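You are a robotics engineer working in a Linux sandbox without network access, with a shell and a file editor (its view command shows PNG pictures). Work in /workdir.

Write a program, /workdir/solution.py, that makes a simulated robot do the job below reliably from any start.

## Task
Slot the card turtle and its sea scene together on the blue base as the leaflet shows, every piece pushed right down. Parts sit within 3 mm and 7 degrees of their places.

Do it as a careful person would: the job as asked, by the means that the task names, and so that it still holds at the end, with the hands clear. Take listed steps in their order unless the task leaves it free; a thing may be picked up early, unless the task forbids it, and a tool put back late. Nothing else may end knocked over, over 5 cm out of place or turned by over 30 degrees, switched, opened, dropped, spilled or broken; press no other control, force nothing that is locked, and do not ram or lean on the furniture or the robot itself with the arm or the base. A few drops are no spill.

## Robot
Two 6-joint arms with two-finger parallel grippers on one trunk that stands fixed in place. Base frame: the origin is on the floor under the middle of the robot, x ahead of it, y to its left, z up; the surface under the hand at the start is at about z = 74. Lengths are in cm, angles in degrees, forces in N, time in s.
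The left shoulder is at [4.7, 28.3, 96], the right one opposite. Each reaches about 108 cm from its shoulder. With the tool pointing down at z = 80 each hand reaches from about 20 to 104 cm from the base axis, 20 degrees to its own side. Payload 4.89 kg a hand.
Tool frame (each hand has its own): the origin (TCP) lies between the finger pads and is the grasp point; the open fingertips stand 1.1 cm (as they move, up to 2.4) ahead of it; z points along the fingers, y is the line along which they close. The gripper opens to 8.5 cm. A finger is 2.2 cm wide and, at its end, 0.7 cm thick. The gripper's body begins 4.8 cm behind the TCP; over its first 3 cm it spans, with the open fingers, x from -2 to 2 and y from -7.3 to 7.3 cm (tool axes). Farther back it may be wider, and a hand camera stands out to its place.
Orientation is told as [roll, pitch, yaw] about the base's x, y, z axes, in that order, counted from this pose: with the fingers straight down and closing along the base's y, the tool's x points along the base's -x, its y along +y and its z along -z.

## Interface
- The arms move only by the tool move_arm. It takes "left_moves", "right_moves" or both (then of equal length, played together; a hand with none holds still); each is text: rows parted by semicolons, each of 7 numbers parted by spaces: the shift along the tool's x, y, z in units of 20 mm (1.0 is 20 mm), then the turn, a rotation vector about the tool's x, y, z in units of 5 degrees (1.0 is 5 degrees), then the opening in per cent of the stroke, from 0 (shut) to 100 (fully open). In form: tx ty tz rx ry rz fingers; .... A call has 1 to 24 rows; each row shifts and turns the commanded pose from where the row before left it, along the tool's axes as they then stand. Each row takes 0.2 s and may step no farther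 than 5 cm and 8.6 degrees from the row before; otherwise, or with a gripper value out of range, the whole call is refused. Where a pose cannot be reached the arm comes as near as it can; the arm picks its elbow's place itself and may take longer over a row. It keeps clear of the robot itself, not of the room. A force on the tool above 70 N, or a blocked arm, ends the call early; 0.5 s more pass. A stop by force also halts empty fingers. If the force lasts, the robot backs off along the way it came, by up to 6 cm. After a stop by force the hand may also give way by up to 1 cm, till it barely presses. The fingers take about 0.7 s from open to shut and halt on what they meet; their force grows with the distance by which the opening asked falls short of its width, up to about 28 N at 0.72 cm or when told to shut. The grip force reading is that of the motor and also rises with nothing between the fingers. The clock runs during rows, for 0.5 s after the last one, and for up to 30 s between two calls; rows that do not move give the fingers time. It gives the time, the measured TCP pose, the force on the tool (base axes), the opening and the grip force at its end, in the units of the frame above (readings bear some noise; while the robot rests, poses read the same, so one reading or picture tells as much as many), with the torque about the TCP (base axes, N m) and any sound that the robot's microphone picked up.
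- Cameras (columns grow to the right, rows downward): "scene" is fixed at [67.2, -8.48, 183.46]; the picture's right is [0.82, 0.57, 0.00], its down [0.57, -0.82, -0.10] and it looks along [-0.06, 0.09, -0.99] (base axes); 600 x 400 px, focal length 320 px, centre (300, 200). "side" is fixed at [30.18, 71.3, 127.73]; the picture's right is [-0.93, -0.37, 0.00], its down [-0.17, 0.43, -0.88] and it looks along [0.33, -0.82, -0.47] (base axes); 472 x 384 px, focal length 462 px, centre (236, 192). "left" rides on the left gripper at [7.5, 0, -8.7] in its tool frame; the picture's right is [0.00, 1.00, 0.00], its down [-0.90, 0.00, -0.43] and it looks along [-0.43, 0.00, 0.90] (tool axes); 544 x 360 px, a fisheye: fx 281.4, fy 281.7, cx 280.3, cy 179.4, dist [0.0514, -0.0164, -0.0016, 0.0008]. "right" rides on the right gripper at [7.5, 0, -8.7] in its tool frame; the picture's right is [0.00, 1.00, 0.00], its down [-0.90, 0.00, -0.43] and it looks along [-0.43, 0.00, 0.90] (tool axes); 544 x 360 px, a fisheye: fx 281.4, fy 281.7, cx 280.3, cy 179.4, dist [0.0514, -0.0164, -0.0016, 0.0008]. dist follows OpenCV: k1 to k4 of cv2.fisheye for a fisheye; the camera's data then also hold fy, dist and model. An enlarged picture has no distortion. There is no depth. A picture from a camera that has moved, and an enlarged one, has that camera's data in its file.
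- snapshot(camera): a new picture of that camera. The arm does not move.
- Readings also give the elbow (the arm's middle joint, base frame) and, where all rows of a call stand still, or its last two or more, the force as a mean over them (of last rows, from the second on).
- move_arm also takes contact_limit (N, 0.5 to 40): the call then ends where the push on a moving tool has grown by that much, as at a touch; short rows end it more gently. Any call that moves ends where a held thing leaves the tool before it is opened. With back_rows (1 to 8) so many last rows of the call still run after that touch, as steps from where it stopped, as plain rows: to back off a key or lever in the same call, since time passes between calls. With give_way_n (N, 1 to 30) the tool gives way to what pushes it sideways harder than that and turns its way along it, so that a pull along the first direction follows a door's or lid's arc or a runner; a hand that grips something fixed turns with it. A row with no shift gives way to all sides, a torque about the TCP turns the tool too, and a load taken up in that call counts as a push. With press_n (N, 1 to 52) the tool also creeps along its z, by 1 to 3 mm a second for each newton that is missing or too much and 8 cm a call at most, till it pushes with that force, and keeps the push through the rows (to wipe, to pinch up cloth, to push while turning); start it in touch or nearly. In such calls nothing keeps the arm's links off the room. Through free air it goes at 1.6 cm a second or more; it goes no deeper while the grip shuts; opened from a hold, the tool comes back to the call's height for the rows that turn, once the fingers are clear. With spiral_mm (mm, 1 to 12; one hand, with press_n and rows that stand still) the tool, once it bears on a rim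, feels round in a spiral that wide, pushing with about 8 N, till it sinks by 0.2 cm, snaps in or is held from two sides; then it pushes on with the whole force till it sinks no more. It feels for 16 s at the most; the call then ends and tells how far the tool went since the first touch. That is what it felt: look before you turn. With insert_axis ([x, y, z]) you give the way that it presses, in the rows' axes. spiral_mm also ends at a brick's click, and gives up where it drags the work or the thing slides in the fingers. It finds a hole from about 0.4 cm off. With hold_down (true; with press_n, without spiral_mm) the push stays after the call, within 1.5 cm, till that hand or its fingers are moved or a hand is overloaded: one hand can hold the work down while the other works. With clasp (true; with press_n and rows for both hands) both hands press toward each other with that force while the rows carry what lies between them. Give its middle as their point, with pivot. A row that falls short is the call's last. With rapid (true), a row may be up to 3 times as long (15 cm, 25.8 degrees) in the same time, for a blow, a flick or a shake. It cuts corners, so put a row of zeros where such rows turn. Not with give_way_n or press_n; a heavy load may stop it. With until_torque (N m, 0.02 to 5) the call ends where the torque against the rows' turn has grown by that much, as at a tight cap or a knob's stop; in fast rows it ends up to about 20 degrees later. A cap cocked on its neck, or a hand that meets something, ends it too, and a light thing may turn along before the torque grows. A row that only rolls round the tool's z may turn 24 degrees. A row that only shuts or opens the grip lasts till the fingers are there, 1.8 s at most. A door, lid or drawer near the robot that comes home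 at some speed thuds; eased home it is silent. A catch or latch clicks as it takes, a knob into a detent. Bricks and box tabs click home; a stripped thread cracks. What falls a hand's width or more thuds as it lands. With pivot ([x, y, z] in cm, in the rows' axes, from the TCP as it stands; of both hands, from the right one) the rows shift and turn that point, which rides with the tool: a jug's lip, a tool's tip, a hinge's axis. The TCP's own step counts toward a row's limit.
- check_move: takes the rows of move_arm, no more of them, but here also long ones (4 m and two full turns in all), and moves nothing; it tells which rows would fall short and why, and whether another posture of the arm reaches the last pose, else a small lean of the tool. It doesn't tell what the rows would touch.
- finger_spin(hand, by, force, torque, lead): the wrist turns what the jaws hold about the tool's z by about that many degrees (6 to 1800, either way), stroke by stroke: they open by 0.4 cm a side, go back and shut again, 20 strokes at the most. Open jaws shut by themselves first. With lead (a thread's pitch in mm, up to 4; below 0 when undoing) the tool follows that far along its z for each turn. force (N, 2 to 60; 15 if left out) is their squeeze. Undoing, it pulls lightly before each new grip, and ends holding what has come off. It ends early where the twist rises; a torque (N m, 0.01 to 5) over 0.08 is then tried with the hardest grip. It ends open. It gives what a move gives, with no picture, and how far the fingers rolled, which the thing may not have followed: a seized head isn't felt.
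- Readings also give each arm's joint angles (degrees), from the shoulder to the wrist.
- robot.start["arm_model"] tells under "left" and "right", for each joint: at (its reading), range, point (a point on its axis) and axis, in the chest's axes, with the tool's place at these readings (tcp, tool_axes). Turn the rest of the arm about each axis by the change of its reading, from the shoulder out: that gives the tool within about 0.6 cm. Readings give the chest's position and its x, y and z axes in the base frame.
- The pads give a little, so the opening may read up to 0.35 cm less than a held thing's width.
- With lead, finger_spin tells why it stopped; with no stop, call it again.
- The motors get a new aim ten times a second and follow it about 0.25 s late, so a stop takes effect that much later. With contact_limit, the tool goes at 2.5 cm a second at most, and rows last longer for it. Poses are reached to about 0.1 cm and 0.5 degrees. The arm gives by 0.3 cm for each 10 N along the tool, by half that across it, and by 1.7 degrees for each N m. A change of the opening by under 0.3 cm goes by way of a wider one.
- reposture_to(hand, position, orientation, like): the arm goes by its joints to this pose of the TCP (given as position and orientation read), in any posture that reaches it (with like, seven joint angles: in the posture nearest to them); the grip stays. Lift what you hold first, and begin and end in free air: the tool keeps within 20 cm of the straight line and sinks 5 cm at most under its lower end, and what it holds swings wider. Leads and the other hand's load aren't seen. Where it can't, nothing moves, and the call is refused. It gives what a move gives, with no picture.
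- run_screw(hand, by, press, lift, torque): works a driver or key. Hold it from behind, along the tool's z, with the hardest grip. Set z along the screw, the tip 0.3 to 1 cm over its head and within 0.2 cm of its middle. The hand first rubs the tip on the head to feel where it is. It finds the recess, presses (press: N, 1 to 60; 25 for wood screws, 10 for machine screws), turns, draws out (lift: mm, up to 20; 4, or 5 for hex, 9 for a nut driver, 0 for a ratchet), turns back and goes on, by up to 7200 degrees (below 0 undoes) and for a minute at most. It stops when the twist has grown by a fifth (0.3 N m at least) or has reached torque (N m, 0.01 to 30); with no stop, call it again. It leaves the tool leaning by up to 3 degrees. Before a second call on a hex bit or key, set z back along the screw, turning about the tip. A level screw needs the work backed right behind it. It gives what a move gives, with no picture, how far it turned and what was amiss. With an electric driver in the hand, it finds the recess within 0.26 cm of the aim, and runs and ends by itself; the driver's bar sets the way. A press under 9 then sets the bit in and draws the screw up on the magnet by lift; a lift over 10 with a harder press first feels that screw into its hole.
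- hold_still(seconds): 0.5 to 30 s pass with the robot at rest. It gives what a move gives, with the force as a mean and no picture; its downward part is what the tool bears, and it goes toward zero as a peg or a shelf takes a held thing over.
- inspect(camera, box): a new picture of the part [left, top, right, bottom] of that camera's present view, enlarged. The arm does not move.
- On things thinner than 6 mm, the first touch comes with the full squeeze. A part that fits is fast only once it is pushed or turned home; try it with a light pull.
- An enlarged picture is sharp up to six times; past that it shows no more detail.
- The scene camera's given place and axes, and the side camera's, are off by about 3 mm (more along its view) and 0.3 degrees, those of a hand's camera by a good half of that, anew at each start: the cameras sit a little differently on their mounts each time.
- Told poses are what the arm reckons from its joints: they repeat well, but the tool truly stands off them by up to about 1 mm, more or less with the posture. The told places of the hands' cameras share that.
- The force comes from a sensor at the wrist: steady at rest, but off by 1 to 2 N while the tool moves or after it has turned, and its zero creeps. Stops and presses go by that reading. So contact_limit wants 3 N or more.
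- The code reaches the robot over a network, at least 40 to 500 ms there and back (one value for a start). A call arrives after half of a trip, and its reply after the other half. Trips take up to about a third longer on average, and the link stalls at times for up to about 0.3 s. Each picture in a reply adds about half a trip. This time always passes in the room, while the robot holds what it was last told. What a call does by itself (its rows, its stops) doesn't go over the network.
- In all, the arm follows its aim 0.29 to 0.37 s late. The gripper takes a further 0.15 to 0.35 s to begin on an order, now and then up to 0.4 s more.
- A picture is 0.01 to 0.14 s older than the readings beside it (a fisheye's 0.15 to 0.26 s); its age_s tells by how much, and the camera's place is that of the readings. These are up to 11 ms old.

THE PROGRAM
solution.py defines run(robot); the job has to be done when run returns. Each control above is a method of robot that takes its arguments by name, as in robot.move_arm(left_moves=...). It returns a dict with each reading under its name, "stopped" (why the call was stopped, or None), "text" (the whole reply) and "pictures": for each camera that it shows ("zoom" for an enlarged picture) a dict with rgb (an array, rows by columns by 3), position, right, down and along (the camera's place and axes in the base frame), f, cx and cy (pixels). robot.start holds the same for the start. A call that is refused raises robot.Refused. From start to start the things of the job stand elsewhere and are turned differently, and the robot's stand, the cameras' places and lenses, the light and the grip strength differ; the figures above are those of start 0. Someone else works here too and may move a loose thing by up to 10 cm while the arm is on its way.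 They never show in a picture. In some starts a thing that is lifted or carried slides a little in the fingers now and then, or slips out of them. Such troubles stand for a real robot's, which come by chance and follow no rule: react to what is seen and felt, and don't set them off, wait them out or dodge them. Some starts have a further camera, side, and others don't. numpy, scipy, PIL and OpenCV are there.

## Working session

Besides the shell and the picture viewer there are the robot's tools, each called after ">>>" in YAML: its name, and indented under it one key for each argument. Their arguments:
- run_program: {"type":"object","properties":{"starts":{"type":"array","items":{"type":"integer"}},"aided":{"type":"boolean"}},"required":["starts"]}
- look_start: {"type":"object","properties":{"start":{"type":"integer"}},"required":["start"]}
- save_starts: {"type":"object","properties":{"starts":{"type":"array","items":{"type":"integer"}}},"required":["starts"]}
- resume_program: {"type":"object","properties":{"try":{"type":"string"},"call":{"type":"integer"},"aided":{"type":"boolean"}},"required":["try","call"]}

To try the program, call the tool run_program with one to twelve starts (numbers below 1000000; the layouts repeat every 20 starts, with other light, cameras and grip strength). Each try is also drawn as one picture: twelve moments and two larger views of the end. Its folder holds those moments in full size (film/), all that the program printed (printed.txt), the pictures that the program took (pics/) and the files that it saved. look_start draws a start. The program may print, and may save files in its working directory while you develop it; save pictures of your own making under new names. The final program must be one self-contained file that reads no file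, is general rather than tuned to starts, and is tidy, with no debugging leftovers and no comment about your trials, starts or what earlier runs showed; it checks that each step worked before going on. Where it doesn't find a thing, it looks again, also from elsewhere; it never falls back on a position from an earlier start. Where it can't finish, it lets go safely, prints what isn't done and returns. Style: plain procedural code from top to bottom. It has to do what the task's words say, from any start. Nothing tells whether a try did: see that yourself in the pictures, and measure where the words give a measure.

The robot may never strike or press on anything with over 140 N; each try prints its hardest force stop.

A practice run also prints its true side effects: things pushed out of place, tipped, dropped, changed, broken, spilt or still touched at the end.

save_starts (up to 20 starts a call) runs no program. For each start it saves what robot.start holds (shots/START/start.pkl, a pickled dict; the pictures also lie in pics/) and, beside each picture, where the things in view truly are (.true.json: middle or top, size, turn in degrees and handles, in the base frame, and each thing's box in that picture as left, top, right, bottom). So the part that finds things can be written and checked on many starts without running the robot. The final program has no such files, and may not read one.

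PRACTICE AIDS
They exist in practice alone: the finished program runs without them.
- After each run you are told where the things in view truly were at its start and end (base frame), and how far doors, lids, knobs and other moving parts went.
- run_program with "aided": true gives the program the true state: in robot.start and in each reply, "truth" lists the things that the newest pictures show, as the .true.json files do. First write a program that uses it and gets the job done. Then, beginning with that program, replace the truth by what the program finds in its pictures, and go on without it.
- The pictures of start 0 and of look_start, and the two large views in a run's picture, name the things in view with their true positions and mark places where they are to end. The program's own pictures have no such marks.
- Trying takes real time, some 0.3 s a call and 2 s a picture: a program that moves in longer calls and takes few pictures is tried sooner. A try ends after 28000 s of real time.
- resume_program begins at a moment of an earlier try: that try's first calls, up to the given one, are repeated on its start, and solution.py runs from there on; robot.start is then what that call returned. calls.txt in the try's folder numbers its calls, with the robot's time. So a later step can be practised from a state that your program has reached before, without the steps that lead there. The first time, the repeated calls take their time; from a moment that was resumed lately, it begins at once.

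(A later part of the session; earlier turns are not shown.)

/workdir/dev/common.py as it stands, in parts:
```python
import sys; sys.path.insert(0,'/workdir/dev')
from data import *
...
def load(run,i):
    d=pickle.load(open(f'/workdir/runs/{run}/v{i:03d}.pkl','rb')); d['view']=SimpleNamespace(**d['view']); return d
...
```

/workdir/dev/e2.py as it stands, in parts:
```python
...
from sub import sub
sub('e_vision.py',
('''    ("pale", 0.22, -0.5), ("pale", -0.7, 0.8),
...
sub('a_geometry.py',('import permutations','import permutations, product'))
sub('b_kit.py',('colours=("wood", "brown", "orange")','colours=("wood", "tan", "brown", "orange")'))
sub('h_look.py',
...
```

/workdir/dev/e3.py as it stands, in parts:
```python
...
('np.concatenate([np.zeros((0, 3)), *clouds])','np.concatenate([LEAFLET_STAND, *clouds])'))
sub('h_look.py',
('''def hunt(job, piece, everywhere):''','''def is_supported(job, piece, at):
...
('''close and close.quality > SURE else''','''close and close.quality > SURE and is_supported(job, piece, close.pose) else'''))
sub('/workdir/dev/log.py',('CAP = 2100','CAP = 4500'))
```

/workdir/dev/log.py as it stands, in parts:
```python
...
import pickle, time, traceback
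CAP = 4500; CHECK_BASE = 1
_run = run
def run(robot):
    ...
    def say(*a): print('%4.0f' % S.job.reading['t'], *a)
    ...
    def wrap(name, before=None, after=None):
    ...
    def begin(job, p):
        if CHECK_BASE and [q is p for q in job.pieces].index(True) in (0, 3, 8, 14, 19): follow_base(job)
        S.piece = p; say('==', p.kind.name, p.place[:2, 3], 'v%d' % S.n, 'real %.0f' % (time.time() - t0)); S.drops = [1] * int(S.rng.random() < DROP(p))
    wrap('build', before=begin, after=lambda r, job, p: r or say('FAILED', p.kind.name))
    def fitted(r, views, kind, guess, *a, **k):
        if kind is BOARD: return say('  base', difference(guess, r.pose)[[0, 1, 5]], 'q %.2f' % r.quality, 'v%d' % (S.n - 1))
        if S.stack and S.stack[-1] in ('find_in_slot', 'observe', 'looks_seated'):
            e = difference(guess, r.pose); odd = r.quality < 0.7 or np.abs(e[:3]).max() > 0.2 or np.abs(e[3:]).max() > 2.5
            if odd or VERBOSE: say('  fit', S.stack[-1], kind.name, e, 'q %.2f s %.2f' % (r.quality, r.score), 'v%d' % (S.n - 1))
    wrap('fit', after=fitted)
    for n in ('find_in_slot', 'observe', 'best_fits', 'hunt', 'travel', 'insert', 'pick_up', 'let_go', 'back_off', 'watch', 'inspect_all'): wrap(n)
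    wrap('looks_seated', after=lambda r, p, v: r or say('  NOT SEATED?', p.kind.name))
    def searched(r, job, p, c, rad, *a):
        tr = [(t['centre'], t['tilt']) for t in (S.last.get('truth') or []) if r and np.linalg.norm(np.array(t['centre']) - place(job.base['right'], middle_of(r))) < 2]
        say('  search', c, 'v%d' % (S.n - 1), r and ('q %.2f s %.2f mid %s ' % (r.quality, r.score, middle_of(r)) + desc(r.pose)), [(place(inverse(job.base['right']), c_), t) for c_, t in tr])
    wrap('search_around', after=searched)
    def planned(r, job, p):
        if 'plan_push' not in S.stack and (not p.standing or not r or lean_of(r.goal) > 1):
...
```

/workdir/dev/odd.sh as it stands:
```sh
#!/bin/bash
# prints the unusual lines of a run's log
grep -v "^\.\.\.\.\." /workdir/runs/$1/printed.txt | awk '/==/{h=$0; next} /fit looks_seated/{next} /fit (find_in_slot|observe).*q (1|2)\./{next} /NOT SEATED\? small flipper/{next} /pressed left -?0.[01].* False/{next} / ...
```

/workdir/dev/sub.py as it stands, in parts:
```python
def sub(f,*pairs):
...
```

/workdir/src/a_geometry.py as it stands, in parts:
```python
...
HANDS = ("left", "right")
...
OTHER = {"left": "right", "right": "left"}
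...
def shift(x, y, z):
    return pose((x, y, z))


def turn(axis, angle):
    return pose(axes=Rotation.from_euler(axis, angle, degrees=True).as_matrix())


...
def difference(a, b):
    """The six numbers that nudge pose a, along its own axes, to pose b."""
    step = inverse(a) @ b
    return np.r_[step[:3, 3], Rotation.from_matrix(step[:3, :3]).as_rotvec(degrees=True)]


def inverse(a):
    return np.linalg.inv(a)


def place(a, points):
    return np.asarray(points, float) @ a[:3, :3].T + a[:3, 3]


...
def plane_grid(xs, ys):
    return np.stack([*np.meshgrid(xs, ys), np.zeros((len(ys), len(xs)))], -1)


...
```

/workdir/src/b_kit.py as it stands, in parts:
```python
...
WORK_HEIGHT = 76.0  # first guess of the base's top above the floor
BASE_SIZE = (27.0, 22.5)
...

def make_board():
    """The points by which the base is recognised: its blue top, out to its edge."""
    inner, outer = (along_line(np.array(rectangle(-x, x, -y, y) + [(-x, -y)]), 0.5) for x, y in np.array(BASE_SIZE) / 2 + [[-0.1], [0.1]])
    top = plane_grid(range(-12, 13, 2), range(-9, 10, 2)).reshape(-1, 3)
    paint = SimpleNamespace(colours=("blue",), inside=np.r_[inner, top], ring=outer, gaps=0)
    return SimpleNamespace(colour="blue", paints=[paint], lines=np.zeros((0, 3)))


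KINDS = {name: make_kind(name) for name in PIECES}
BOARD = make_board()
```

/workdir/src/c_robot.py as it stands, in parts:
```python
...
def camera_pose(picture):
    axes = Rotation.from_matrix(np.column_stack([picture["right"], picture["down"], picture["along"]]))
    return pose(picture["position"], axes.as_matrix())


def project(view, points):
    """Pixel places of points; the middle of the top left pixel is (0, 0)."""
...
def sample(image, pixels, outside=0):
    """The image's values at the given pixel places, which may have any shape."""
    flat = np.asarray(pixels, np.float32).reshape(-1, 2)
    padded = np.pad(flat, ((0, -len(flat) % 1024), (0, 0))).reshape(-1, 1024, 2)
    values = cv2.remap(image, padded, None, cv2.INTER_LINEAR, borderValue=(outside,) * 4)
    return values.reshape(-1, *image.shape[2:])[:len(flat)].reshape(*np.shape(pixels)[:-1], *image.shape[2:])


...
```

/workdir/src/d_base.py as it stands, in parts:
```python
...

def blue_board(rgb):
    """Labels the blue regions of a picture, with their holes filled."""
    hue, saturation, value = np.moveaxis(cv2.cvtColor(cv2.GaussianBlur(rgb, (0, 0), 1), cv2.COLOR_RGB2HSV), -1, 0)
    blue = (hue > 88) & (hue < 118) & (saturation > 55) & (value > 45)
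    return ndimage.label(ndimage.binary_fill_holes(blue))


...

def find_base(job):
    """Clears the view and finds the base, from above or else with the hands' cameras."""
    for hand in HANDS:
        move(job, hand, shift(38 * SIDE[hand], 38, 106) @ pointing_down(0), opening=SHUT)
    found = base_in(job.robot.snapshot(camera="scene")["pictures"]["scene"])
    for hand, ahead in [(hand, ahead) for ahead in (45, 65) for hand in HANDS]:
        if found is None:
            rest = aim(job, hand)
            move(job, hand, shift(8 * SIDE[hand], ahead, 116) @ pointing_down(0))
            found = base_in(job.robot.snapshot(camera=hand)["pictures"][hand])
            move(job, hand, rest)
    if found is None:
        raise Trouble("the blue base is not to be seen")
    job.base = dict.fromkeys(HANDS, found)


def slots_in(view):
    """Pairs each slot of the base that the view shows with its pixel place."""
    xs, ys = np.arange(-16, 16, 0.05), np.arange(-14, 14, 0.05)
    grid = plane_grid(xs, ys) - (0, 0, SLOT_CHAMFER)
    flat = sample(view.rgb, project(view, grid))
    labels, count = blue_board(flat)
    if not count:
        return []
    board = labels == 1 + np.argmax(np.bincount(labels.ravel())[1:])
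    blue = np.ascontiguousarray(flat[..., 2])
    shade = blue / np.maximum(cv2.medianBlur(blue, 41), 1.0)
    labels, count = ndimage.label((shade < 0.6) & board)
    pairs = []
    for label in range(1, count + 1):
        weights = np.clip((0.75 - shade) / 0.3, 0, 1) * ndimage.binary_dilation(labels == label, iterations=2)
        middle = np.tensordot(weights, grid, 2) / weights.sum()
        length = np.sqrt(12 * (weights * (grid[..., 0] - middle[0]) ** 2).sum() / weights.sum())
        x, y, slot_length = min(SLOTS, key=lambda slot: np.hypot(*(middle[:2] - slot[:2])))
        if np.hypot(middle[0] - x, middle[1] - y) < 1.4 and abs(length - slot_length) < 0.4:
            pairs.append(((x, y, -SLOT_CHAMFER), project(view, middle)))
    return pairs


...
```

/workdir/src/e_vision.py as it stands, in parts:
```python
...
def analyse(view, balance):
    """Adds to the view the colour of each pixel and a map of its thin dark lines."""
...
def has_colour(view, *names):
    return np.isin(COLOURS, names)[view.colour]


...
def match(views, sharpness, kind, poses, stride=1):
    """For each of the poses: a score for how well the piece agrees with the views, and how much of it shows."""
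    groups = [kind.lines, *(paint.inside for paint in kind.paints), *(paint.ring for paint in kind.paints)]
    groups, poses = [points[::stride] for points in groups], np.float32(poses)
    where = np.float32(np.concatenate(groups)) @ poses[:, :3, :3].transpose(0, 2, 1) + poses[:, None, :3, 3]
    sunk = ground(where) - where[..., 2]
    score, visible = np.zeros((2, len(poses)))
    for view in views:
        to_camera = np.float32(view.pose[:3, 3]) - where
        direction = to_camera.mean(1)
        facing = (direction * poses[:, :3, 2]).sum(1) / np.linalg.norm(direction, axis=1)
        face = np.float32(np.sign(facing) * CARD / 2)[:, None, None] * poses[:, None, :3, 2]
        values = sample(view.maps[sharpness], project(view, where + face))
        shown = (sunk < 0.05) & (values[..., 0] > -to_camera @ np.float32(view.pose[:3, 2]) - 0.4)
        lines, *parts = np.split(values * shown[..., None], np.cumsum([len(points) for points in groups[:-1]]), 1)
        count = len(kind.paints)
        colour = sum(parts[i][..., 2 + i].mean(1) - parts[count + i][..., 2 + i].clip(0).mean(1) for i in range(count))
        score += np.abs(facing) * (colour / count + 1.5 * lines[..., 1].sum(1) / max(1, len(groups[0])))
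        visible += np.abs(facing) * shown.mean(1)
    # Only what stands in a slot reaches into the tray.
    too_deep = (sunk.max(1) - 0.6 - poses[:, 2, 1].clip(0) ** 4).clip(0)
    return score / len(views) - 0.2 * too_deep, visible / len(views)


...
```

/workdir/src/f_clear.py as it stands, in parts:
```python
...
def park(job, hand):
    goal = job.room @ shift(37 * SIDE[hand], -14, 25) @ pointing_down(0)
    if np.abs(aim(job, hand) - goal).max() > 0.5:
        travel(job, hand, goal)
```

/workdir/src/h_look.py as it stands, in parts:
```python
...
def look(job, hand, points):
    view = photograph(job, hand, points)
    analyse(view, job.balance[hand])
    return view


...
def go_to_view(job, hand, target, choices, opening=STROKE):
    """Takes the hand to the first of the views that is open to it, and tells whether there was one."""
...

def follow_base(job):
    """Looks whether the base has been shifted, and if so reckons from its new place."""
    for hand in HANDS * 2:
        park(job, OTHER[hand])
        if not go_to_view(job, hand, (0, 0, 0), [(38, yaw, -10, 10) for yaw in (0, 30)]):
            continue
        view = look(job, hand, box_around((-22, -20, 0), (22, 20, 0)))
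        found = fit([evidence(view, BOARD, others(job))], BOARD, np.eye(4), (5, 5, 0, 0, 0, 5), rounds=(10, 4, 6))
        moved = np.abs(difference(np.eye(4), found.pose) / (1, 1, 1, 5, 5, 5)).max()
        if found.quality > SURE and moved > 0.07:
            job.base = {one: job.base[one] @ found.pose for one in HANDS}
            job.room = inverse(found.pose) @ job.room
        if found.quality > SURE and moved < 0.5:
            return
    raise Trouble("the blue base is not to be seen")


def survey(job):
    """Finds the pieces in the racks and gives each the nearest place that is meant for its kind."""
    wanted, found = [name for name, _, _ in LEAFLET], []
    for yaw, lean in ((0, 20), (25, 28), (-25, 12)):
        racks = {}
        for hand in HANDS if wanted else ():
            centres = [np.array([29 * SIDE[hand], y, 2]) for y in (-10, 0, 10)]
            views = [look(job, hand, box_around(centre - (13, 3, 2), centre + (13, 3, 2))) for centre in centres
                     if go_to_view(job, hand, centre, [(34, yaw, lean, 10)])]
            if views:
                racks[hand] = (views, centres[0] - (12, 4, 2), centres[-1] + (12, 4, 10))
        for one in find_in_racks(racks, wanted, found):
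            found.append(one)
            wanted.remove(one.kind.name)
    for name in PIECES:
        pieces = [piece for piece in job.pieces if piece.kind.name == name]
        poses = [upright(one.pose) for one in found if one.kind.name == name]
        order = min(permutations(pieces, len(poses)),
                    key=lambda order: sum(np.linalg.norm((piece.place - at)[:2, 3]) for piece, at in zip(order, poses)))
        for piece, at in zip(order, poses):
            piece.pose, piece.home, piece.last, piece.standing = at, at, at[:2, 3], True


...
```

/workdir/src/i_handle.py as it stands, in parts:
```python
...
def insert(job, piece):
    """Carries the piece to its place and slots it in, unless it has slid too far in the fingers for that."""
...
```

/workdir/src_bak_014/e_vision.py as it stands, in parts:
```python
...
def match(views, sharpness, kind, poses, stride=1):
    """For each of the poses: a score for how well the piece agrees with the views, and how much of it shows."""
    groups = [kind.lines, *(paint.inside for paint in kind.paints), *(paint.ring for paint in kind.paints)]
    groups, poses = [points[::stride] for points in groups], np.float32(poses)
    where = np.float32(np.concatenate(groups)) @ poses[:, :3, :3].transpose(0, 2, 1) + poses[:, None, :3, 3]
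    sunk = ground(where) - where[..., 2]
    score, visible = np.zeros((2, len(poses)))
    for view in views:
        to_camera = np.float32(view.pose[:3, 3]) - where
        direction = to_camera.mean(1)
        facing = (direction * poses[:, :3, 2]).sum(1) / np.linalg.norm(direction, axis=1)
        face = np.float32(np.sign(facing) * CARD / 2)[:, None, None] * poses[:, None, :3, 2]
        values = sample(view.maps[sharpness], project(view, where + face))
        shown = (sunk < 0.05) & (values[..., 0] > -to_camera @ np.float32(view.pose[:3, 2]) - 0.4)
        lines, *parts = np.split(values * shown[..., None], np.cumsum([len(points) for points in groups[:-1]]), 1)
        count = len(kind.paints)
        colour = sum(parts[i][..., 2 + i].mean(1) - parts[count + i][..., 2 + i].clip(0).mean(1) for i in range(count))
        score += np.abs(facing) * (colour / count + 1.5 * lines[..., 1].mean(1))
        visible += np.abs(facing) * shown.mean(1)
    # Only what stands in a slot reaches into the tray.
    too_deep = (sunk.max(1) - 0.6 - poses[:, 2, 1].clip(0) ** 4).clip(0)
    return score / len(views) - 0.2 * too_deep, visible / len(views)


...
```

```bash
cd /workdir && cat > /tmp/e5.py <<'E'
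import sys; sys.path.insert(0,'/workdir/dev')
from sub import sub
sub('b_kit.py',(('def make_board():','KINDS = {'),''),('BOARD = make_board()\n',''))
sub('e_vision.py',('1.5 * lines[..., 1].sum(1) / max(1, len(groups[0])))','1.5 * lines[..., 1].mean(1))'))
sub('d_base.py',(('def blue_board(rgb):','def find_base(job):'),'''def blue_in(rgb):
    hue, saturation, value = np.moveaxis(cv2.cvtColor(cv2.GaussianBlur(rgb, (0, 0), 1), cv2.COLOR_RGB2HSV), -1, 0)
    return (hue > 88) & (hue < 118) & (saturation > 55) & (value > 45)


def base_among(blue, grid, leeway):
    """The pose of the patch that is as large as the base, in a map of what is blue on a level grid; None if there is none."""
    labels, count = ndimage.label(ndimage.binary_fill_holes(blue))
    for label in range(1, count + 1):
        points = np.float32(grid[labels == label][:, :2])
        centre, size, angle = cv2.minAreaRect(points)
        if size[0] < size[1]:
            size, angle = size[::-1], angle + 90
        if np.allclose(size, BASE_SIZE, rtol=leeway) and cv2.contourArea(cv2.convexHull(points)) > 0.9 * size[0] * size[1]:
            return shift(*centre, grid[0, 0, 2]) @ turn("z", angle)
    return None


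def base_in(picture):
    """The rough pose of the base in the robot's frame, if the picture shows all of it."""
    grid = plane_grid(np.arange(20, 120, 0.2), np.arange(-70, 70, 0.2)) + (0, 0, WORK_HEIGHT)
    view = SimpleNamespace(pose=camera_pose(picture), lens=picture)
    found = base_among(blue_in(sample(picture["rgb"], project(view, grid))), grid, 0.15)
    return found if found is None or found[0, 1] > 0 else found @ turn("z", 180)


'''),
('labels, count = blue_board(flat)','labels, count = ndimage.label(ndimage.binary_fill_holes(blue_in(flat)))'))
sub('h_look.py',(('def follow_base(job):','def survey(job):'),'''def follow_base(job):
    """Looks whether the base has been shifted, and if so reckons from its new place."""
    grid = plane_grid(np.arange(-27, 27, 0.05), np.arange(-24, 24, 0.05))
    for hand in HANDS:
        park(job, OTHER[hand])
        if not go_to_view(job, hand, (0, 0, 0), [(38, yaw, -10, 10) for yaw in (0, 30)]):
            continue
        view = look(job, hand, grid[::50, ::50].reshape(-1, 3))
        found = base_among(sample(np.float32(has_colour(view, "blue")), project(view, grid)) > 0.5, grid, 0.02)
        if found is not None:
            found = found @ turn("z", 180 * (found[0, 0] < 0))
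            if np.linalg.norm(place(found, LEAFLET_PLACES) - LEAFLET_PLACES, axis=1).max() > 0.35:
                job.base, job.room = {one: job.base[one] @ found for one in HANDS}, inverse(found) @ job.room
            return


'''))
sub('h_look.py',('np.linalg.norm(place(found, LEAFLET_PLACES) - LEAFLET_PLACES, axis=1).max() > 0.35','np.any(np.abs(difference(np.eye(4), found)) > (0.3, 0.3, 1, 1, 1, 1))'))
sub('/workdir/dev/log.py',
("        if CHECK_BASE and [q is p for q in job.pieces].index(True) in (0, 3, 8, 14, 19): follow_base(job)\n",""),("; CHECK_BASE = 1",""),
("        if kind is BOARD: return say('  base', difference(guess, r.pose)[[0, 1, 5]], 'q %.2f' % r.quality, 'v%d' % (S.n - 1))\n",""),
("    wrap('fit', after=fitted)","    wrap('fit', after=fitted); wrap('follow_base')\n    wrap('base_among', after=lambda r, *a: S.stack[-1:] == ['follow_base'] and say('  base', r if r is None else r[:2, 3]))"))
E
python /tmp/e5.py; cat > /tmp/t5.py <<'E'
exec(open('/workdir/dev/common.py').read())
import re,time
np.set_printoptions(precision=2,suppress=True,linewidth=200)
grid = plane_grid(np.arange(-27, 27, 0.05), np.arange(-24, 24, 0.05)); R=[];t=time.time()
for s in (39,40,41,42,43,44,45,46,47,48,50,51):
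    run='028_start%d'%s; vs=[int(x) for x in re.findall(r' base .* v(\d+)',open('/workdir/runs/%s/printed.txt'%run).read())]
    b0=load(run,vs[0])['state']['base']
    for i in vs:
        d=load(run,i); v=d['view']; h=d['hand']; analyse(v,d['balance']); v.pose=inverse(b0[h])@d['state']['base'][h]@v.pose
        f=base_among(sample(np.float32(has_colour(v, "blue")), project(v, grid)) > 0.5, grid, 0.02)
        if f is None: print(s,i,None); continue
        f=f@turn("z", 180 * (f[0, 0] < 0)); R.append(difference(np.eye(4),f)[[0,1,5]])
R=np.array(R); print(len(R),R.mean(0),R.std(0),R.min(0),R.max(0),(time.time()-t)/len(R))
for k in sorted(int(x.split('/')[-1]) for x in _g.glob('/workdir/shots/*')):
    st=pickle.load(open(f'/workdir/shots/{k}/start.pkl','rb')); f=base_in(st['pictures']['scene']); print(k, None if f is None else (f[:3,3],f[:2,0]),end='; ')
E
python /tmp/t5.py
```

```text
87 [0.12 0.05 0.  ] [0.05 0.05 0.06] [ 0.05 -0.06 -0.24] [0.22 0.17 0.24] 0.15303143961676235
0 (array([64.2, -8.4, 76. ]), array([-0., -1.])); 1 (array([59.1,  1.7, 76. ]), array([-0., -1.])); 2 (array([63.4,  7.2, 76. ]), array([-0., -1.])); 3 (array([68.2,  6.8, 76. ]), array([-0., -1.])); 4 (array([68.93,  7.27, 76.  ]), array([ 0.01, -1.  ])); 5 None; 6 (array([54.4, -2.6, 76. ]), array([-0., -1.])); 7 (array([64. ,  1.6, 76. ]), array([-0., -1.])); 8 None; 9 (array([59. ,  6.3, 76. ]), array([-0., -1.])); 10 None; 11 (array([63.7, -2.5, 76. ]), array([-0., -1.])); 12 None; 13 (array([69.1,  7. , 76. ]), array([-0., -1.])); 14 None; 15 (array([64. , -3.2, 76. ]), array([-0., -1.])); 16 (array([58.9 ,  6.61, 76.  ]), array([-0.01, -1.  ])); 17 (array([64.4, -2.6, 76. ]), array([-0., -1.])); 18 (array([64.7,  6.6, 76. ]), array([-0., -1.])); 19 None; 20 None; 21 (array([58.9,  2.1, 76.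 ]), array([-0., -1.])); 23 None; 28 (array([68.2,  2. , 76. ]), array([-0., -1.])); 39 (array([54.5,  7. , 76. ]), array([-0., -1.])); 
```

```bash
cd /workdir && for s in 39 41 43 44 47 48 50 51; do echo "--- $s"; dev/odd.sh 028_start$s 150 | grep -v -E " base |pressed left|it sank|off \[|fit observe.*q [12]" | awk '/==/{h=$0;next}{if(h){print h;h=""}print}' | head -32; done
```

```text
--- 39
 587 == head [-10.1 0. ] v47 real 1345
 628 NOT SEATED? head
 776 == large flipper [-4.6 -7.3] v62 real 1773
large flipper: it does not come up in the left hand
 833 search [-22.3 -5.94 1. ] v66 q 1.40 s 0.39 mid [-22.31 -5.93 1.14] u[ 1. -0.01 -0.02] n[-0.01 -1. 0.05] []
 864 search [-22.31 -5.93 1.14] v70 q 1.76 s 0.43 mid [-22.27 -5.96 1.25] u[ 1. 0 -0.01] n[0 -1. 0.02] []
 864 plan left cost 0.59 width 0.3 depth 1.90 lean 1 tip [ 0.5 1.61 0 ] ax [ 0. -1. -0.] open 1.7
 900 NOT SEATED? large flipper
 910 == small flipper [ 5. -7.3] v74 real 1973
1010 search [ 5. -7.3 1. ] v84 q 1.51 s 0.42 mid [ 4.97 -7.43 0.82] u[ 1. -0.02 -0.01] n[-0.02 -1. 0.07] []
1040 search [ 4.97 -7.43 0.82] v88 q 1.95 s 0.47 mid [ 4.98 -7.4 0.85] u[ 1. -0.01 -0.03] n[-0.01 -1. 0.03] []
1095 == seaweed [-10.8 10.1] v93 real 2305
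1133 NOT SEATED? seaweed
1224 == starfish [-10.8 -10.1] v103 real 2636
1264 NOT SEATED? starfish
1273 NOT SEATED? starfish
1278 NOT SEATED? starfish
1300 search [-10.8 -10.1 1. ] v111 q 1.03 s 0.28 mid [-10.92 -10.2 1.45] u[ 1. 0. -0.01] n[ 0. -1. 0.05] []
1331 search [-10.92 -10.2 1.45] v115 q 1.59 s 0.39 mid [-10.91 -10.21 1.53] u[ 1. 0 0.] n[0 -1. 0.01] []
1419 == small flipper [ 5. -7.3] v127 real 2956
1452 search [ 4.98 -7.4 1. ] v130 q 1.48 s 0.41 mid [ 4.97 -7.43 0.83] u[ 1. -0.02 -0.03] n[-0.02 -1. 0.06] []
1482 search [ 4.97 -7.43 0.83] v134 q 2.01 s 0.48 mid [ 4.98 -7.4 0.86] u[ 1. 0 -0.03] n[0 -1. 0.02] []
All pieces are in place.
real 3068.741354942322
--- 41
 626 == large flipper [-4.6 7.3] v53 real 1507
 652 stop ['build', 'insert', 'travel'] right stopped in row 7 (right hand): the held thing left the tool [ 1.11 7.11 10.41] 0.0
large flipper: the right hand stopped in row 7 (right hand): the held thing left the tool; the commanded pose is now the measured one
 690 search [13.24 6.41 1. ] v57 q 0.46 s 0.23 mid [ 3.8 21.47 1.21] u[ 0.99 -0.12 -0.08] n[-0.08 -0.92 0.39] []
 720 search [ 3.8 21.47 1.21] v61 q 0.37 s 0.20 mid [ 3.32 21.12 1.91] u[-0.99 -0.15 -0.05] n[-0.1 0.85 -0.51] []
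 745 search [-29 0 1] v64 q 0.00 s 0.00 mid [-11.88 -11.22 10.17] u[-0.61 -0.79 0 ] n[0 0 1.] []
 771 search [0 0 1] v67 q 0.72 s 0.11 mid [16.37 1.02 7.68] u[ 0.83 0.22 -0.5 ] n[-0.13 0.97 0.21] []
 801 search [16.37 1.02 7.68] v71 q 1.81 s 0.49 mid [20.11 6.01 2.22] u[ 1. -0.01 0.01] n[-0.01 -1. 0.01] []
 801 plan right cost 0.74 width 0.3 depth 2.40 lean 1 tip [-1.5 0.91 0 ] ax [ 0. -1. -0.] open 2.0
 814 took [-0.01 -0.03 0.01 -0.01 -0.06 0.24] 0.29 [-0.2, 0.5, 0.3]
1216 == fish [ 10.6 -10.1] v103 real 2689
All pieces are in place.
real 2811.1133885383606
--- 43
 273 == medium arch [-2.7 0. ] v34 real 785
 319 NOT SEATED? medium arch
 541 == head [-10.1 0. ] v52 real 1534
 586 NOT SEATED? head
 593 NOT SEATED? head
 597 NOT SEATED? head
 614 search [-10.1 0. 1. ] v62 q 1.31 s 0.37 mid [-10.72 -0.06 2.52] u[1. 0.02 0.01] n[ 0.02 -1. 0.03] []
 640 search [-10.72 -0.06 2.52] v66 q 1.84 s 0.45 mid [-10.75 -0.06 2.56] u[1. 0. 0.01] n[ 0. -1. 0.01] []
 736 == small flipper [5. 7.3] v77 real 1970
 766 fit observe small flipper [-0.21 0.08 0. 0 0. -2.33] q 0.13 s 0.02 v79
 817 search [5. 7.3 1. ] v87 q 1.57 s 0.41 mid [5.04 7.24 0.8 ] u[ 1. -0.01 0 ] n[-0.01 -1. 0. ] []
 844 search [5.04 7.24 0.8 ] v91 q 2.21 s 0.52 mid [5.04 7.19 0.93] u[ 1. -0.02 -0.02] n[-0.02 -1. 0.01] []
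1133 == fish [ 10.6 -10.1] v121 real 2885
All pieces are in place.
real 3039.9012010097504
--- 44
 648 == small flipper [ 5. -7.3] v65 real 1665
 720 search [ 5. -7.3 1. ] v73 q 1.19 s 0.36 mid [ 5.21 -7.36 0.75] u[ 1. 0. -0.04] n[ 0.01 -0.99 0.1 ] []
 745 search [ 5.21 -7.36 0.75] v77 q 1.88 s 0.45 mid [ 5.03 -7.35 0.95] u[ 1. 0.01 -0.03] n[ 0.01 -1. 0.02] []
 948 == fish [ 10.6 -10.1] v99 real 2304
 990 NOT SEATED? head
1002 NOT SEATED? tail
1010 NOT SEATED? head
1014 NOT SEATED? head
1028 == head [-10.1 0. ] v110 real 2468
1043 search [-10.1 0. 1. ] v113 q 1.22 s 0.44 mid [-10.5 0.2 2.55] u[1. 0.03 0. ] n[ 0.03 -0.99 0.13] []
1068 search [-10.5 0.2 2.55] v117 q 1.75 s 0.49 mid [-10.69 0.21 2.63] u[1. 0. 0.01] n[ 0. -1. 0.09] []
All pieces are in place.
real 2573.4512922763824
--- 47
 292 == medium arch [-2.7 0. ] v34 real 776
 341 NOT SEATED? medium arch
 393 == small arch [-5.4 0. ] v41 real 1028
 439 NOT SEATED? small arch
 443 NOT SEATED? small arch
 463 search [-5.4 0. 1. ] v48 q 0.81 s 0.16 mid [-5.57 0.01 2.67] u[0. 1. 0.] n[ 1. -0.01 0.01] []
 491 search [-5.57 0.01 2.67] v52 q 1.10 s 0.21 mid [-5.65 0.1 2.66] u[0 1. -0.] n[ 1. 0. -0.] []
 491 plan None
 491 push_free
 491 push None
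 517 search [-5.65 0.1 1. ] v56 q 0.84 s 0.17 mid [-5.55 0.02 2.69] u[0 1. 0.01] n[1. 0. 0.01] []
 544 search [-5.55 0.02 2.69] v60 q 1.09 s 0.22 mid [-5.67 0.11 2.68] u[0 1. -0.] n[1. 0. 0.] []
 566 search [-29 0 1] v63 q 0.02 s 0.00 mid [-10.53 7.83 10.09] u[ 0.62 0.77 -0.17] n[ 0.72 -0.64 -0.27] []
 591 search [0 0 1] v66 q 0.62 s 0.09 mid [-5.62 0.04 2.66] u[0 1. 0.] n[ 1. 0. -0.] []
 622 search [-5.62 0.04 2.66] v70 q 1.09 s 0.22 mid [-5.64 0.1 2.62] u[0 1. -0.] n[ 1. 0. -0.] []
 647 search [29 0 1] v73 q 0.00 s 0.00 mid [ 13.33 -12.77 1.81] u[0 1. 0.] n[ 1. 0. -0.] []
 671 search [-29 14 1] v76 q -0.00 s -0.00 mid [-22.17 -4.76 10.74] u[-0.33 0.75 -0.58] n[-0.74 -0.59 -0.33] []
 694 search [ 0 14 1] v79 q 0.07 s 0.01 mid [-5.57 -0.07 2.51] u[0 1. -0.] n[1. 0. 0.03] []
 713 search [29 14 1] v82 q 0.00 s 0.00 mid [46.02 -4.22 8.21] u[0.16 0.98 0.09] n[-0.33 0.13 -0.93] []
 736 search [-29 -14 1] v85 q 0.21 s 0.03 mid [-13.06 -3.64 6.25] u[-0.11 0.99 -0.05] n[-0.77 -0.12 -0.63] []
 758 search [ 0 -14 1] v88 q 0.30 s 0.04 mid [-5.6 -0.01 2.66] u[0 1. 0.02] n[1. 0. 0.02] []
 779 search [ 29 -14 1] v91 q 0.00 s 0.00 mid [ 45.79 -15.14 12.36] u[0.27 0.45 0.85] n[-0.79 0.6 -0.07] []
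 779 plan None
 779 push_free
 779 push None
 810 search [-5.64 0.1 1. ] v95 q 0.82 s 0.15 mid [-5.57 0.09 2.67] u[-0.01 1. 0. ] n[1. 0.01 0.01] []
 837 search [-5.57 0.09 2.67] v99 q 1.10 s 0.22 mid [-5.64 0.1 2.65] u[0 1. 0.] n[ 1. 0. -0.] []
 837 plan None
 837 push_free
 837 push None
 837 FAILED small arch
 893 == small arch [-5.4 0. ] v104 real 1887
--- 48
 406 == medium arch [2.7 0. ] v39 real 1068
 431 stop ['build', 'insert', 'travel'] right stopped in row 1 (right hand): the held thing left the tool [30.67 -5.87 16.87] 0.0
medium arch: the right hand stopped in row 1 (right hand): the held thing left the tool; the commanded pose is now the measured one
 469 search [31.39 -5.88 1. ] v43 q 1.18 s 1.03 mid [32.07 -5.5 0.09] u[ 1. 0.02 0 ] n[0. 0. 1.] []
 503 search [32.07 -5.5 0.09] v47 q 1.91 s 1.74 mid [32.06 -5.51 0.11] u[ 1. 0.02 0 ] n[0 0 1.] []
 503 plan right cost 5.65 width 6.0 depth 0.15 lean 0 tip [ 3.4 3. -0.58] ax [ 0. 0. -1.] open 7.4
 524 took [0 -0.02 -0.04 -0.1 -0.04 0.18] 5.92 [-0.2, 0.0, 2.3]
 527 meet [24.48 -5.81 5.88] lean 45 taker tip [-1.5 3.51 0 ] [ 0. -1. -0.]
 551 handed over
 611 == small arch [-5.4 0. ] v50 real 1447
 651 fit observe small arch [-0.1 -0.43 0. 0. 0. -0.68] q 0.16 s 0.02 v52
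 667 NOT SEATED? small arch
 918 == large flipper [-4.6 -7.3] v73 real 2078
 944 stop ['build', 'insert', 'travel'] left stopped in row 4 (left hand): the held thing left the tool [-5.06 -7.34 7.87] 0.0
large flipper: the left hand stopped in row 4 (left hand): the held thing left the tool; the commanded pose is now the measured one
 980 search [-13.67 -6.56 1. ] v77 q 1.24 s 0.37 mid [-15.66 -6.44 0.97] u[ 0.98 -0.02 -0.2 ] n[-0.01 -1. 0.04] []
1011 search [-15.66 -6.44 0.97] v81 q 1.98 s 0.52 mid [-15.69 -6.4 0.95] u[ 0.98 -0.01 -0.2 ] n[0 -1. 0.01] []
1011 plan left cost 0.38 width 0.3 depth 2.90 lean 11 tip [-0.5 0.61 0 ] ax [ 0. -1. -0.] open 2.0
1025 took [ 0.02 0. 0 0.07 -0.06 0.09] 0.27 [0.1, -0.3, 0.1]
1131 == sign [ 0. 10.1] v92 real 2486
1158 stop ['build', 'insert', 'travel'] right stopped in row 8 (right hand): the held thing left the tool [ 1.93 10.11 15.15] 0.0
sign: the right hand stopped in row 8 (right hand): the held thing left the tool; the commanded pose is now the measured one
1197 search [17.34 10.82 1. ] v96 q 0.57 s 0.09 mid [ 4.01 12.45 6.86] u[ 0.66 -0.75 -0.11] n[-0.75 -0.63 -0.2 ] []
1217 search [ 4.01 12.45 6.86] v99 q 0.24 s 0.04 mid [14.83 11.41 3.9 ] u[-0.29 0.05 -0.96] n[-0.13 0.99 0.09] []
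1245 search [-29 0 1] v102 q 0.64 s 0.13 mid [-19.86 14.62 11.15] u[ 1. -0.05 0.03] n[ 0.06 0.87 -0.48] []
1279 search [-19.86 14.62 11.15] v106 q 0.11 s 0.02 mid [-16.35 25.54 10.28] u[-0.22 -0.71 0.67] n[0.54 0.49 0.68] []
1308 search [0 0 1] v109 q 0.40 s 0.08 mid [ 9.87 6.76 12.02] u[ 0.15 -0.91 -0.38] n[ 0.91 -0.02 0.42] []
1341 search [ 9.87 6.76 12.02] v113 q 0.58 s 0.15 mid [14.15 10.26 3.42] u[-0.42 -0.01 -0.91] n[0 1. -0.] []
1368 search [29 0 1] v116 q 0.38 s 0.06 mid [14.2 2.33 10.92] u[-0.84 -0.21 -0.5 ] n[ 0.54 -0.34 -0.77] []
1402 search [14.2 2.33 10.92] v120 q 0.76 s 0.24 mid [14.12 10.24 3.42] u[0.42 0.01 0.91] n[ 0.01 -1. 0. ] []
1402 plan right cost 2.17 width 0.3 depth 3.40 lean 35 tip [-0.53 9.09 0 ] ax [-0.5 -0.87 0 ] open 2.0
1422 took [-0.01 -0.01 -0.08 -0.06 0.01 0.06] 0.27 [0.4, 0.3, 0.3]
--- 50
 126 == short rib [0. 3.] v19 real 390
 180 NOT SEATED? short rib
 189 NOT SEATED? short rib
 194 NOT SEATED? short rib
 223 search [0. 3. 1.] v29 q 1.08 s 0.27 mid [-0.14 2.86 2.5 ] u[ 1. 0. -0.01] n[ 0. -1. 0.01] []
 258 search [-0.14 2.86 2.5 ] v33 q 1.35 s 0.31 mid [-0.11 2.79 2.56] u[1. 0. 0.] n[ 0. -1. 0.] []
 258 == long rib [0. 0.] v34 real 651
 307 NOT SEATED? long rib
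 317 NOT SEATED? long rib
 321 NOT SEATED? long rib
 355 search [0. 0. 1.] v42 q 0.86 s 0.22 mid [-0.07 -0.06 2.57] u[ 1. 0 0.] n[0 -1. 0.01] []
 392 search [-0.07 -0.06 2.57] v46 q 1.10 s 0.25 mid [-0.11 -0.08 2.9 ] u[ 1. 0 -0.] n[0 -1. -0.01] []
 737 == head [-10.1 0. ] v72 real 1653
 777 NOT SEATED? head
1015 == sign [ 0. 10.1] v94 real 2174
1037 stop ['build', 'insert', 'travel'] right stopped in row 1 (right hand): the held thing left the tool [32.75 11.54 15.17] 0.0
sign: the right hand stopped in row 1 (right hand): the held thing left the tool; the commanded pose is now the measured one
1073 search [32.74 11.54 1. ] v98 q 0.79 s 0.28 mid [32.74 11.52 5.01] u[ 1. 0.01 0 ] n[ 0.01 -1. 0.01] []
1102 search [32.74 11.52 5.01] v102 q 1.40 s 0.43 mid [32.74 11.54 5.08] u[ 1. 0.01 0 ] n[ 0.01 -1. 0. ] []
1127 stop ['build', 'insert', 'travel'] right stopped in row 8 (right hand): the held thing left the tool [ 0.14 9.97 15.16] 0.0
sign: the right hand stopped in row 8 (right hand): the held thing left the tool; the commanded pose is now the measured one
1165 search [16.44 10.76 1. ] v106 q 0.47 s 0.12 mid [10.55 9.81 3.07] u[ 0.48 0 0.88] n[ 0.01 -1. -0.01] []
1196 search [10.55 9.81 3.07] v110 q 1.26 s 0.35 mid [10.54 9.84 3.08] u[-0.48 0 -0.87] n[-0.01 1. 0 ] []
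1196 plan left cost 1.95 width 0.3 depth 3.40 lean 46 tip [-0.18 8.39 0 ] ax [ 0.26 -0.97 0 ] open 2.0
1221 took [ 0.01 -0.11 0.01 0.16 -0.02 -0.02] 0.28 [0.4, 0.5, 0.0]
sign: the left hand stopped in row 16 (left hand): the force on the tool changed by as much as was asked; the commanded pose now lies on the row's lin
1428 == fish [ 10.6 -10.1] v126 real 2954
All pieces are in place.
real 3100.1597225666046
--- 51
 117 == short rib [0. 3.] v19 real 405
 143 stop ['build', 'insert', 'travel'] left stopped in row 1 (left hand): the held thing left the tool [0.03 2.92 9.98] 0.0
short rib: it is not in the left hand
 176 search [-16.41 1.4 1. ] v23 q 1.01 s 0.87 mid [-11.64 -0.95 0.05] u[1. 0.01 0. ] n[ 0. 0. -1.] []
 205 search [-11.64 -0.95 0.05] v27 q 1.30 s 1.12 mid [-11.69 -0.91 0.12] u[ 1. 0. -0.] n[ 0. 0. -1.] []
 205 plan left cost 3.96 width 5.5 depth 0.15 lean 0 tip [-4.1 2.54 0.47] ax [0. 0. 1.] open 6.9
 226 took [-0.02 -0.07 0.09 0.3 -0.17 0.04] 5.51 [-1.3, -0.1, 2.1]
 229 meet [-18.9 -4.71 6.47] lean 45 taker tip [ 0. 2.61 0 ] [ 0. -1. -0.]
 254 handed over
short rib: the right hand stopped in row 21 (right hand): the force on the tool changed by as much as was asked; the commanded pose now lies on the ro
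1112 == fish [ 10.6 -10.1] v93 real 2520
All pieces are in place.
real 2704.40704870224
```

```bash
cd /workdir && grep -A8 "254   handed over" runs/028_start51/printed.txt | cut -c1-200; awk '$2>250 && $2<300' runs/028_start51/calls.txt | tr '\n' ';'; echo; grep -A8 "1221   took" runs/028_start50/printed.txt | cut -c1-200;  awk '$2>1218 && $2<1275' runs/028_start50/calls.txt | tr '\n' ';'; echo; grep -A22 "893 == small arch" runs/028_start47/printed.txt | cut -c1-160; grep -B3 -A3 "does not come up" runs/028_start39/printed.txt | cut -c1-200
```

```text
 254   handed over
short rib: the right hand stopped in row 21 (right hand): the force on the tool changed by as much as was asked; the commanded pose now lies on the row's line, as far along as the tool got
 274   fit observe short rib [-0.34  0.03  0.    0.   -0.   -0.53] q 1.48 s 0.92 v28
 282   pressed left 0.70 False [-0.06  0.01 -0.7  -0.01 -0.26  0.01]
 293   stop ['build', 'insert', 'press_home'] right stopped in row 14 (right hand): it sank and bears again, or is held from two sides; the co [0.16 2.96 5.01] 0.29
 293   pressed left 0.03 True [-0.14  0.04 -0.03 -0.21  0.01 -0.09]
 297 == long rib [0. 0.] v32 real 768
 338 == short rib [ 0. -3.] v35 real 867
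 386   base [ 0.06  0.05 -0.02] q 0.47 v38
114 250.6 s move_arm;115 252.2 s move_arm;116 253.9 s move_arm;117 255.5 s move_arm;118 260.6 s move_arm;119 261.9 s move_arm;120 263.6 s move_arm;121 267.5 s move_arm;122 269.7 s move_arm;123 272.6 s move_arm;124 274.0 s move_arm;125 274.2 s inspect;126 275.8 s move_arm;127 278.0 s move_arm;128 281.7 s move_arm;129 281.9 s inspect;130 283.8 s move_arm;131 284.0 s inspect;132 285.7 s move_arm;133 288.0 s move_arm;134 292.9 s move_arm;135 294.0 s move_arm;136 295.6 s move_arm;137 297.3 s move_arm;138 297.5 s inspect;
1221   took [ 0.01 -0.11  0.01  0.16 -0.02 -0.02] 0.28 [0.4, 0.5, 0.0]
sign: the left hand stopped in row 16 (left hand): the force on the tool changed by as much as was asked; the commanded pose now lies on the row's line, as far along as the tool got
1244   fit observe sign [ 0.2   0.09 -0.   -0.    0.    0.18] q 1.77 s 1.09 v111
1257 == seaweed [-10.8  10.1] v113 real 2589
1263   fit find_in_slot seaweed [-0.27  0.    0.17 -0.55  0.5  -0.  ] q 1.59 s 0.87 v113
1295 == seaweed [10.8 10.1] v116 real 2683
1302   fit find_in_slot seaweed [-0.25  0.    0.12 -0.53 -0.11  0.  ] q 1.61 s 0.89 v116
1334 == coral [  0.4 -10.1] v119 real 2768
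1340   fit find_in_slot coral [-0.23  0.   -0.01 -0.64 -0.03 -0.  ] q 2.05 s 1.09 v119
579 1219.4 s move_arm;580 1221.3 s move_arm;581 1224.1 s move_arm;582 1227.5 s move_arm;583 1230.3 s move_arm;584 1234.3 s move_arm;585 1237.8 s move_arm;586 1240.4 s move_arm;587 1242.9 s move_arm;588 1244.5 s move_arm;589 1244.8 s inspect;590 1246.7 s move_arm;591 1249.2 s move_arm;592 1252.5 s move_arm;593 1253.7 s move_arm;594 1255.4 s move_arm;595 1257.2 s move_arm;596 1257.6 s inspect;597 1261.5 s move_arm;598 1263.1 s move_arm;599 1263.4 s inspect;600 1265.4 s move_arm;601 1267.0 s move_arm;602 1270.7 s move_arm;603 1272.2 s move_arm;604 1274.0 s move_arm;
 893 == small arch [-5.4  0. ] v104 real 1887
 904   base [-0.03  0.04  0.05] q 0.52 v104
 919   search [-5.64  0.1   1.  ] v107 q 0.76 s 0.14 mid [-5.5 -0.   2.7] at [-5.47  0.01  0.  ] u[-0.    1.    0.01] n[1.   0.   0.01] []
 946   search [-5.5 -0.   2.7] v111 q 1.13 s 0.23 mid [-5.56  0.04  2.61] at [-5.56  0.02 -0.09] u[ 0.    1.   -0.01] n[ 1. -0. -0.] []
 956   base [-0.05  0.05 -0.09] q 0.51 v112
 956 == head [-10.1   0. ] v113 real 1982
 960   fit find_in_slot head [-0.3   0.    0.01 -0.41  0.31  0.  ] q 2.18 s 1.17 v113
 987   pressed left 0.64 False [ 0.13  0.05 -0.64  0.13  0.01 -0.2 ]
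 996   stop ['build', 'insert', 'press_home'] left stopped in row 12 (left hand): it sank and bears again, or is held from two sides; the com [-10.72   0.04   6
 996   pressed left -0.01 True [ 0.17  0.04  0.01  0.62 -0.37  0.4 ]
1000 == tail [9.6 0. ] v118 real 2080
1004   fit find_in_slot tail [-0.31  0.    0.04 -1.3   0.02 -0.  ] q 2.40 s 1.22 v118
1036 == large flipper [-4.6  7.3] v121 real 2155
1041   fit find_in_slot large flipper [-0.3   0.   -0.02 -0.85  0.39  0.  ] q 2.34 s 1.24 v121
1073 == small flipper [5.  7.3] v124 real 2232
1079   fit find_in_slot small flipper [-0.32 -0.   -0.01 -1.22 -0.08  0.  ] q 2.33 s 1.19 v124
1112   fit looks_seated small flipper [ 0.02  0.11  0.   -0.14  0.    0.13] q 0.00 s 0.00 v126
1112   NOT SEATED? small flipper
1121 == large flipper [-4.6 -7.3] v128 real 2337
1124   fit find_in_slot large flipper [-0.29 -0.   -0.   -0.88  0.4   0.  ] q 2.29 s 1.21 v128
1152   pressed left 0.58 False [ 0.13  0.06 -0.58  0.53 -0.29 -0.  ]
1162   stop ['build', 'insert', 'press_home'] left stopped in row 13 (left hand): it sank and bears again, or is held from two sides; the com [-5.23 -7.24  2.9 
1162   pressed left 0.01 True [ 0.13  0.06 -0.01  0.62  0.15  0.5 ]
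 772   NOT SEATED? small flipper
 776 == large flipper [-4.6 -7.3] v62 real 1773
 781   fit find_in_slot large flipper [-0.27  0.    0.09 -0.75  0.59  0.  ] q 2.34 s 1.23 v62
large flipper: it does not come up in the left hand
 815   base [ 0.    0.03 -0.  ] q 0.47 v63
 833   search [-22.3   -5.94   1.  ] v66 q 1.40 s 0.39 mid [-22.31  -5.93   1.14] at [-22.46  -5.99  -0.1 ] u[ 1.   -0.01 -0.02] n[-0.01 -1.    0.05] []
 864   search [-22.31  -5.93   1.14] v70 q 1.76 s 0.43 mid [-22.27  -5.96   1.25] at [-22.4   -5.98   0.01] u[ 1.   -0.   -0.01] n[-0.   -1.    0.02] []
```

```bash
cd /workdir && ls src dev runs | head -120 && wc -l src/* && cat dev/build.sh dev/sub.py
```

```text
dev:
avg.pkl
ba.py
build.sh
common.py
data.py
e1.py
e2.py
e3.py
e4.py
e5.py
e6.py
lib0.py
log.py
odd.sh
resume.py
sol_025.py
strokes.pkl
sub.py
t_anchor.py
t_arm.py
t_avg.py
t_cal.py
t_col.py
t_edge.py
t_fit.py
t_flat.py
t_hand.py
t_hunt.py
t_low.py
t_plan.py
t_reach.py
t_recal.py
t_set.py
t_shift.py
t_slide.py
t_survey.py
t_table.py
t_tray.py
tilts.py
trace.py
trace2.py
v1.py
v2.py
v3.py
v4.py
v5.py
viz.py

runs:
002_start1
003_start0
004_start0
005_start0
006_start0
007_start0
008_start0
009_start0
010_start1
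010_start2
011_start10
011_start19
011_start3
011_start4
011_start5
011_start6
011_start7
011_start8
012_start0
013_start10
013_start19
013_start5
013_start7
014_start10
014_start12
014_start13
014_start16
014_start19
014_start5
014_start7
014_start9
015_start10
015_start11
015_start14
015_start15
015_start17
015_start18
015_start19
015_start6
016_start20
016_start21
016_start22
016_start23
016_start24
016_start25
016_start27
016_start28
017_start23
019_start21
020_start21
021_start21
022_start21
023_start23
024_start28
025_start26
025_start29
025_start30
025_start31
025_start32
025_start33
025_start34
025_start35
025_start36
025_start37
025_start38
025_start39
027_start39
028_start39
028_start40
028_start41
   74 src/a_geometry.py
  189 src/b_kit.py
  141 src/c_robot.py
  111 src/d_base.py
  206 src/e_vision.py
  112 src/f_clear.py
  174 src/g_grips.py
  202 src/h_look.py
  260 src/i_handle.py
  137 src/j_run.py
 1606 total
#!/bin/bash
# usage: build.sh final | build.sh dev 'DROP expr' VERBOSE SEED
cd /workdir; cat src/*.py > solution.py
if [ "$1" = dev ]; then cat dev/log.py >> solution.py; echo "DROP = lambda p: ${2:-0}; VERBOSE = ${3:-0}; SEED = ${4:-0}" >> solution.py; fi
python -c "import ast;ast.parse(open('/workdir/solution.py').read())" && python -m pyflakes solution.py 2>/dev/null | head
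def sub(f,*pairs):
    f=f if '/' in f else '/workdir/src/'+f
    s=open(f).read()
    for a,b in pairs:
        if isinstance(a,tuple):
            i=s.index(a[0]); j=s.index(a[1],i) if a[1] else len(s); s=s[:i]+b+s[j:]
        else:
            assert a in s,(f,a); s=s.replace(a,b)
    open(f,'w').write(s)
```

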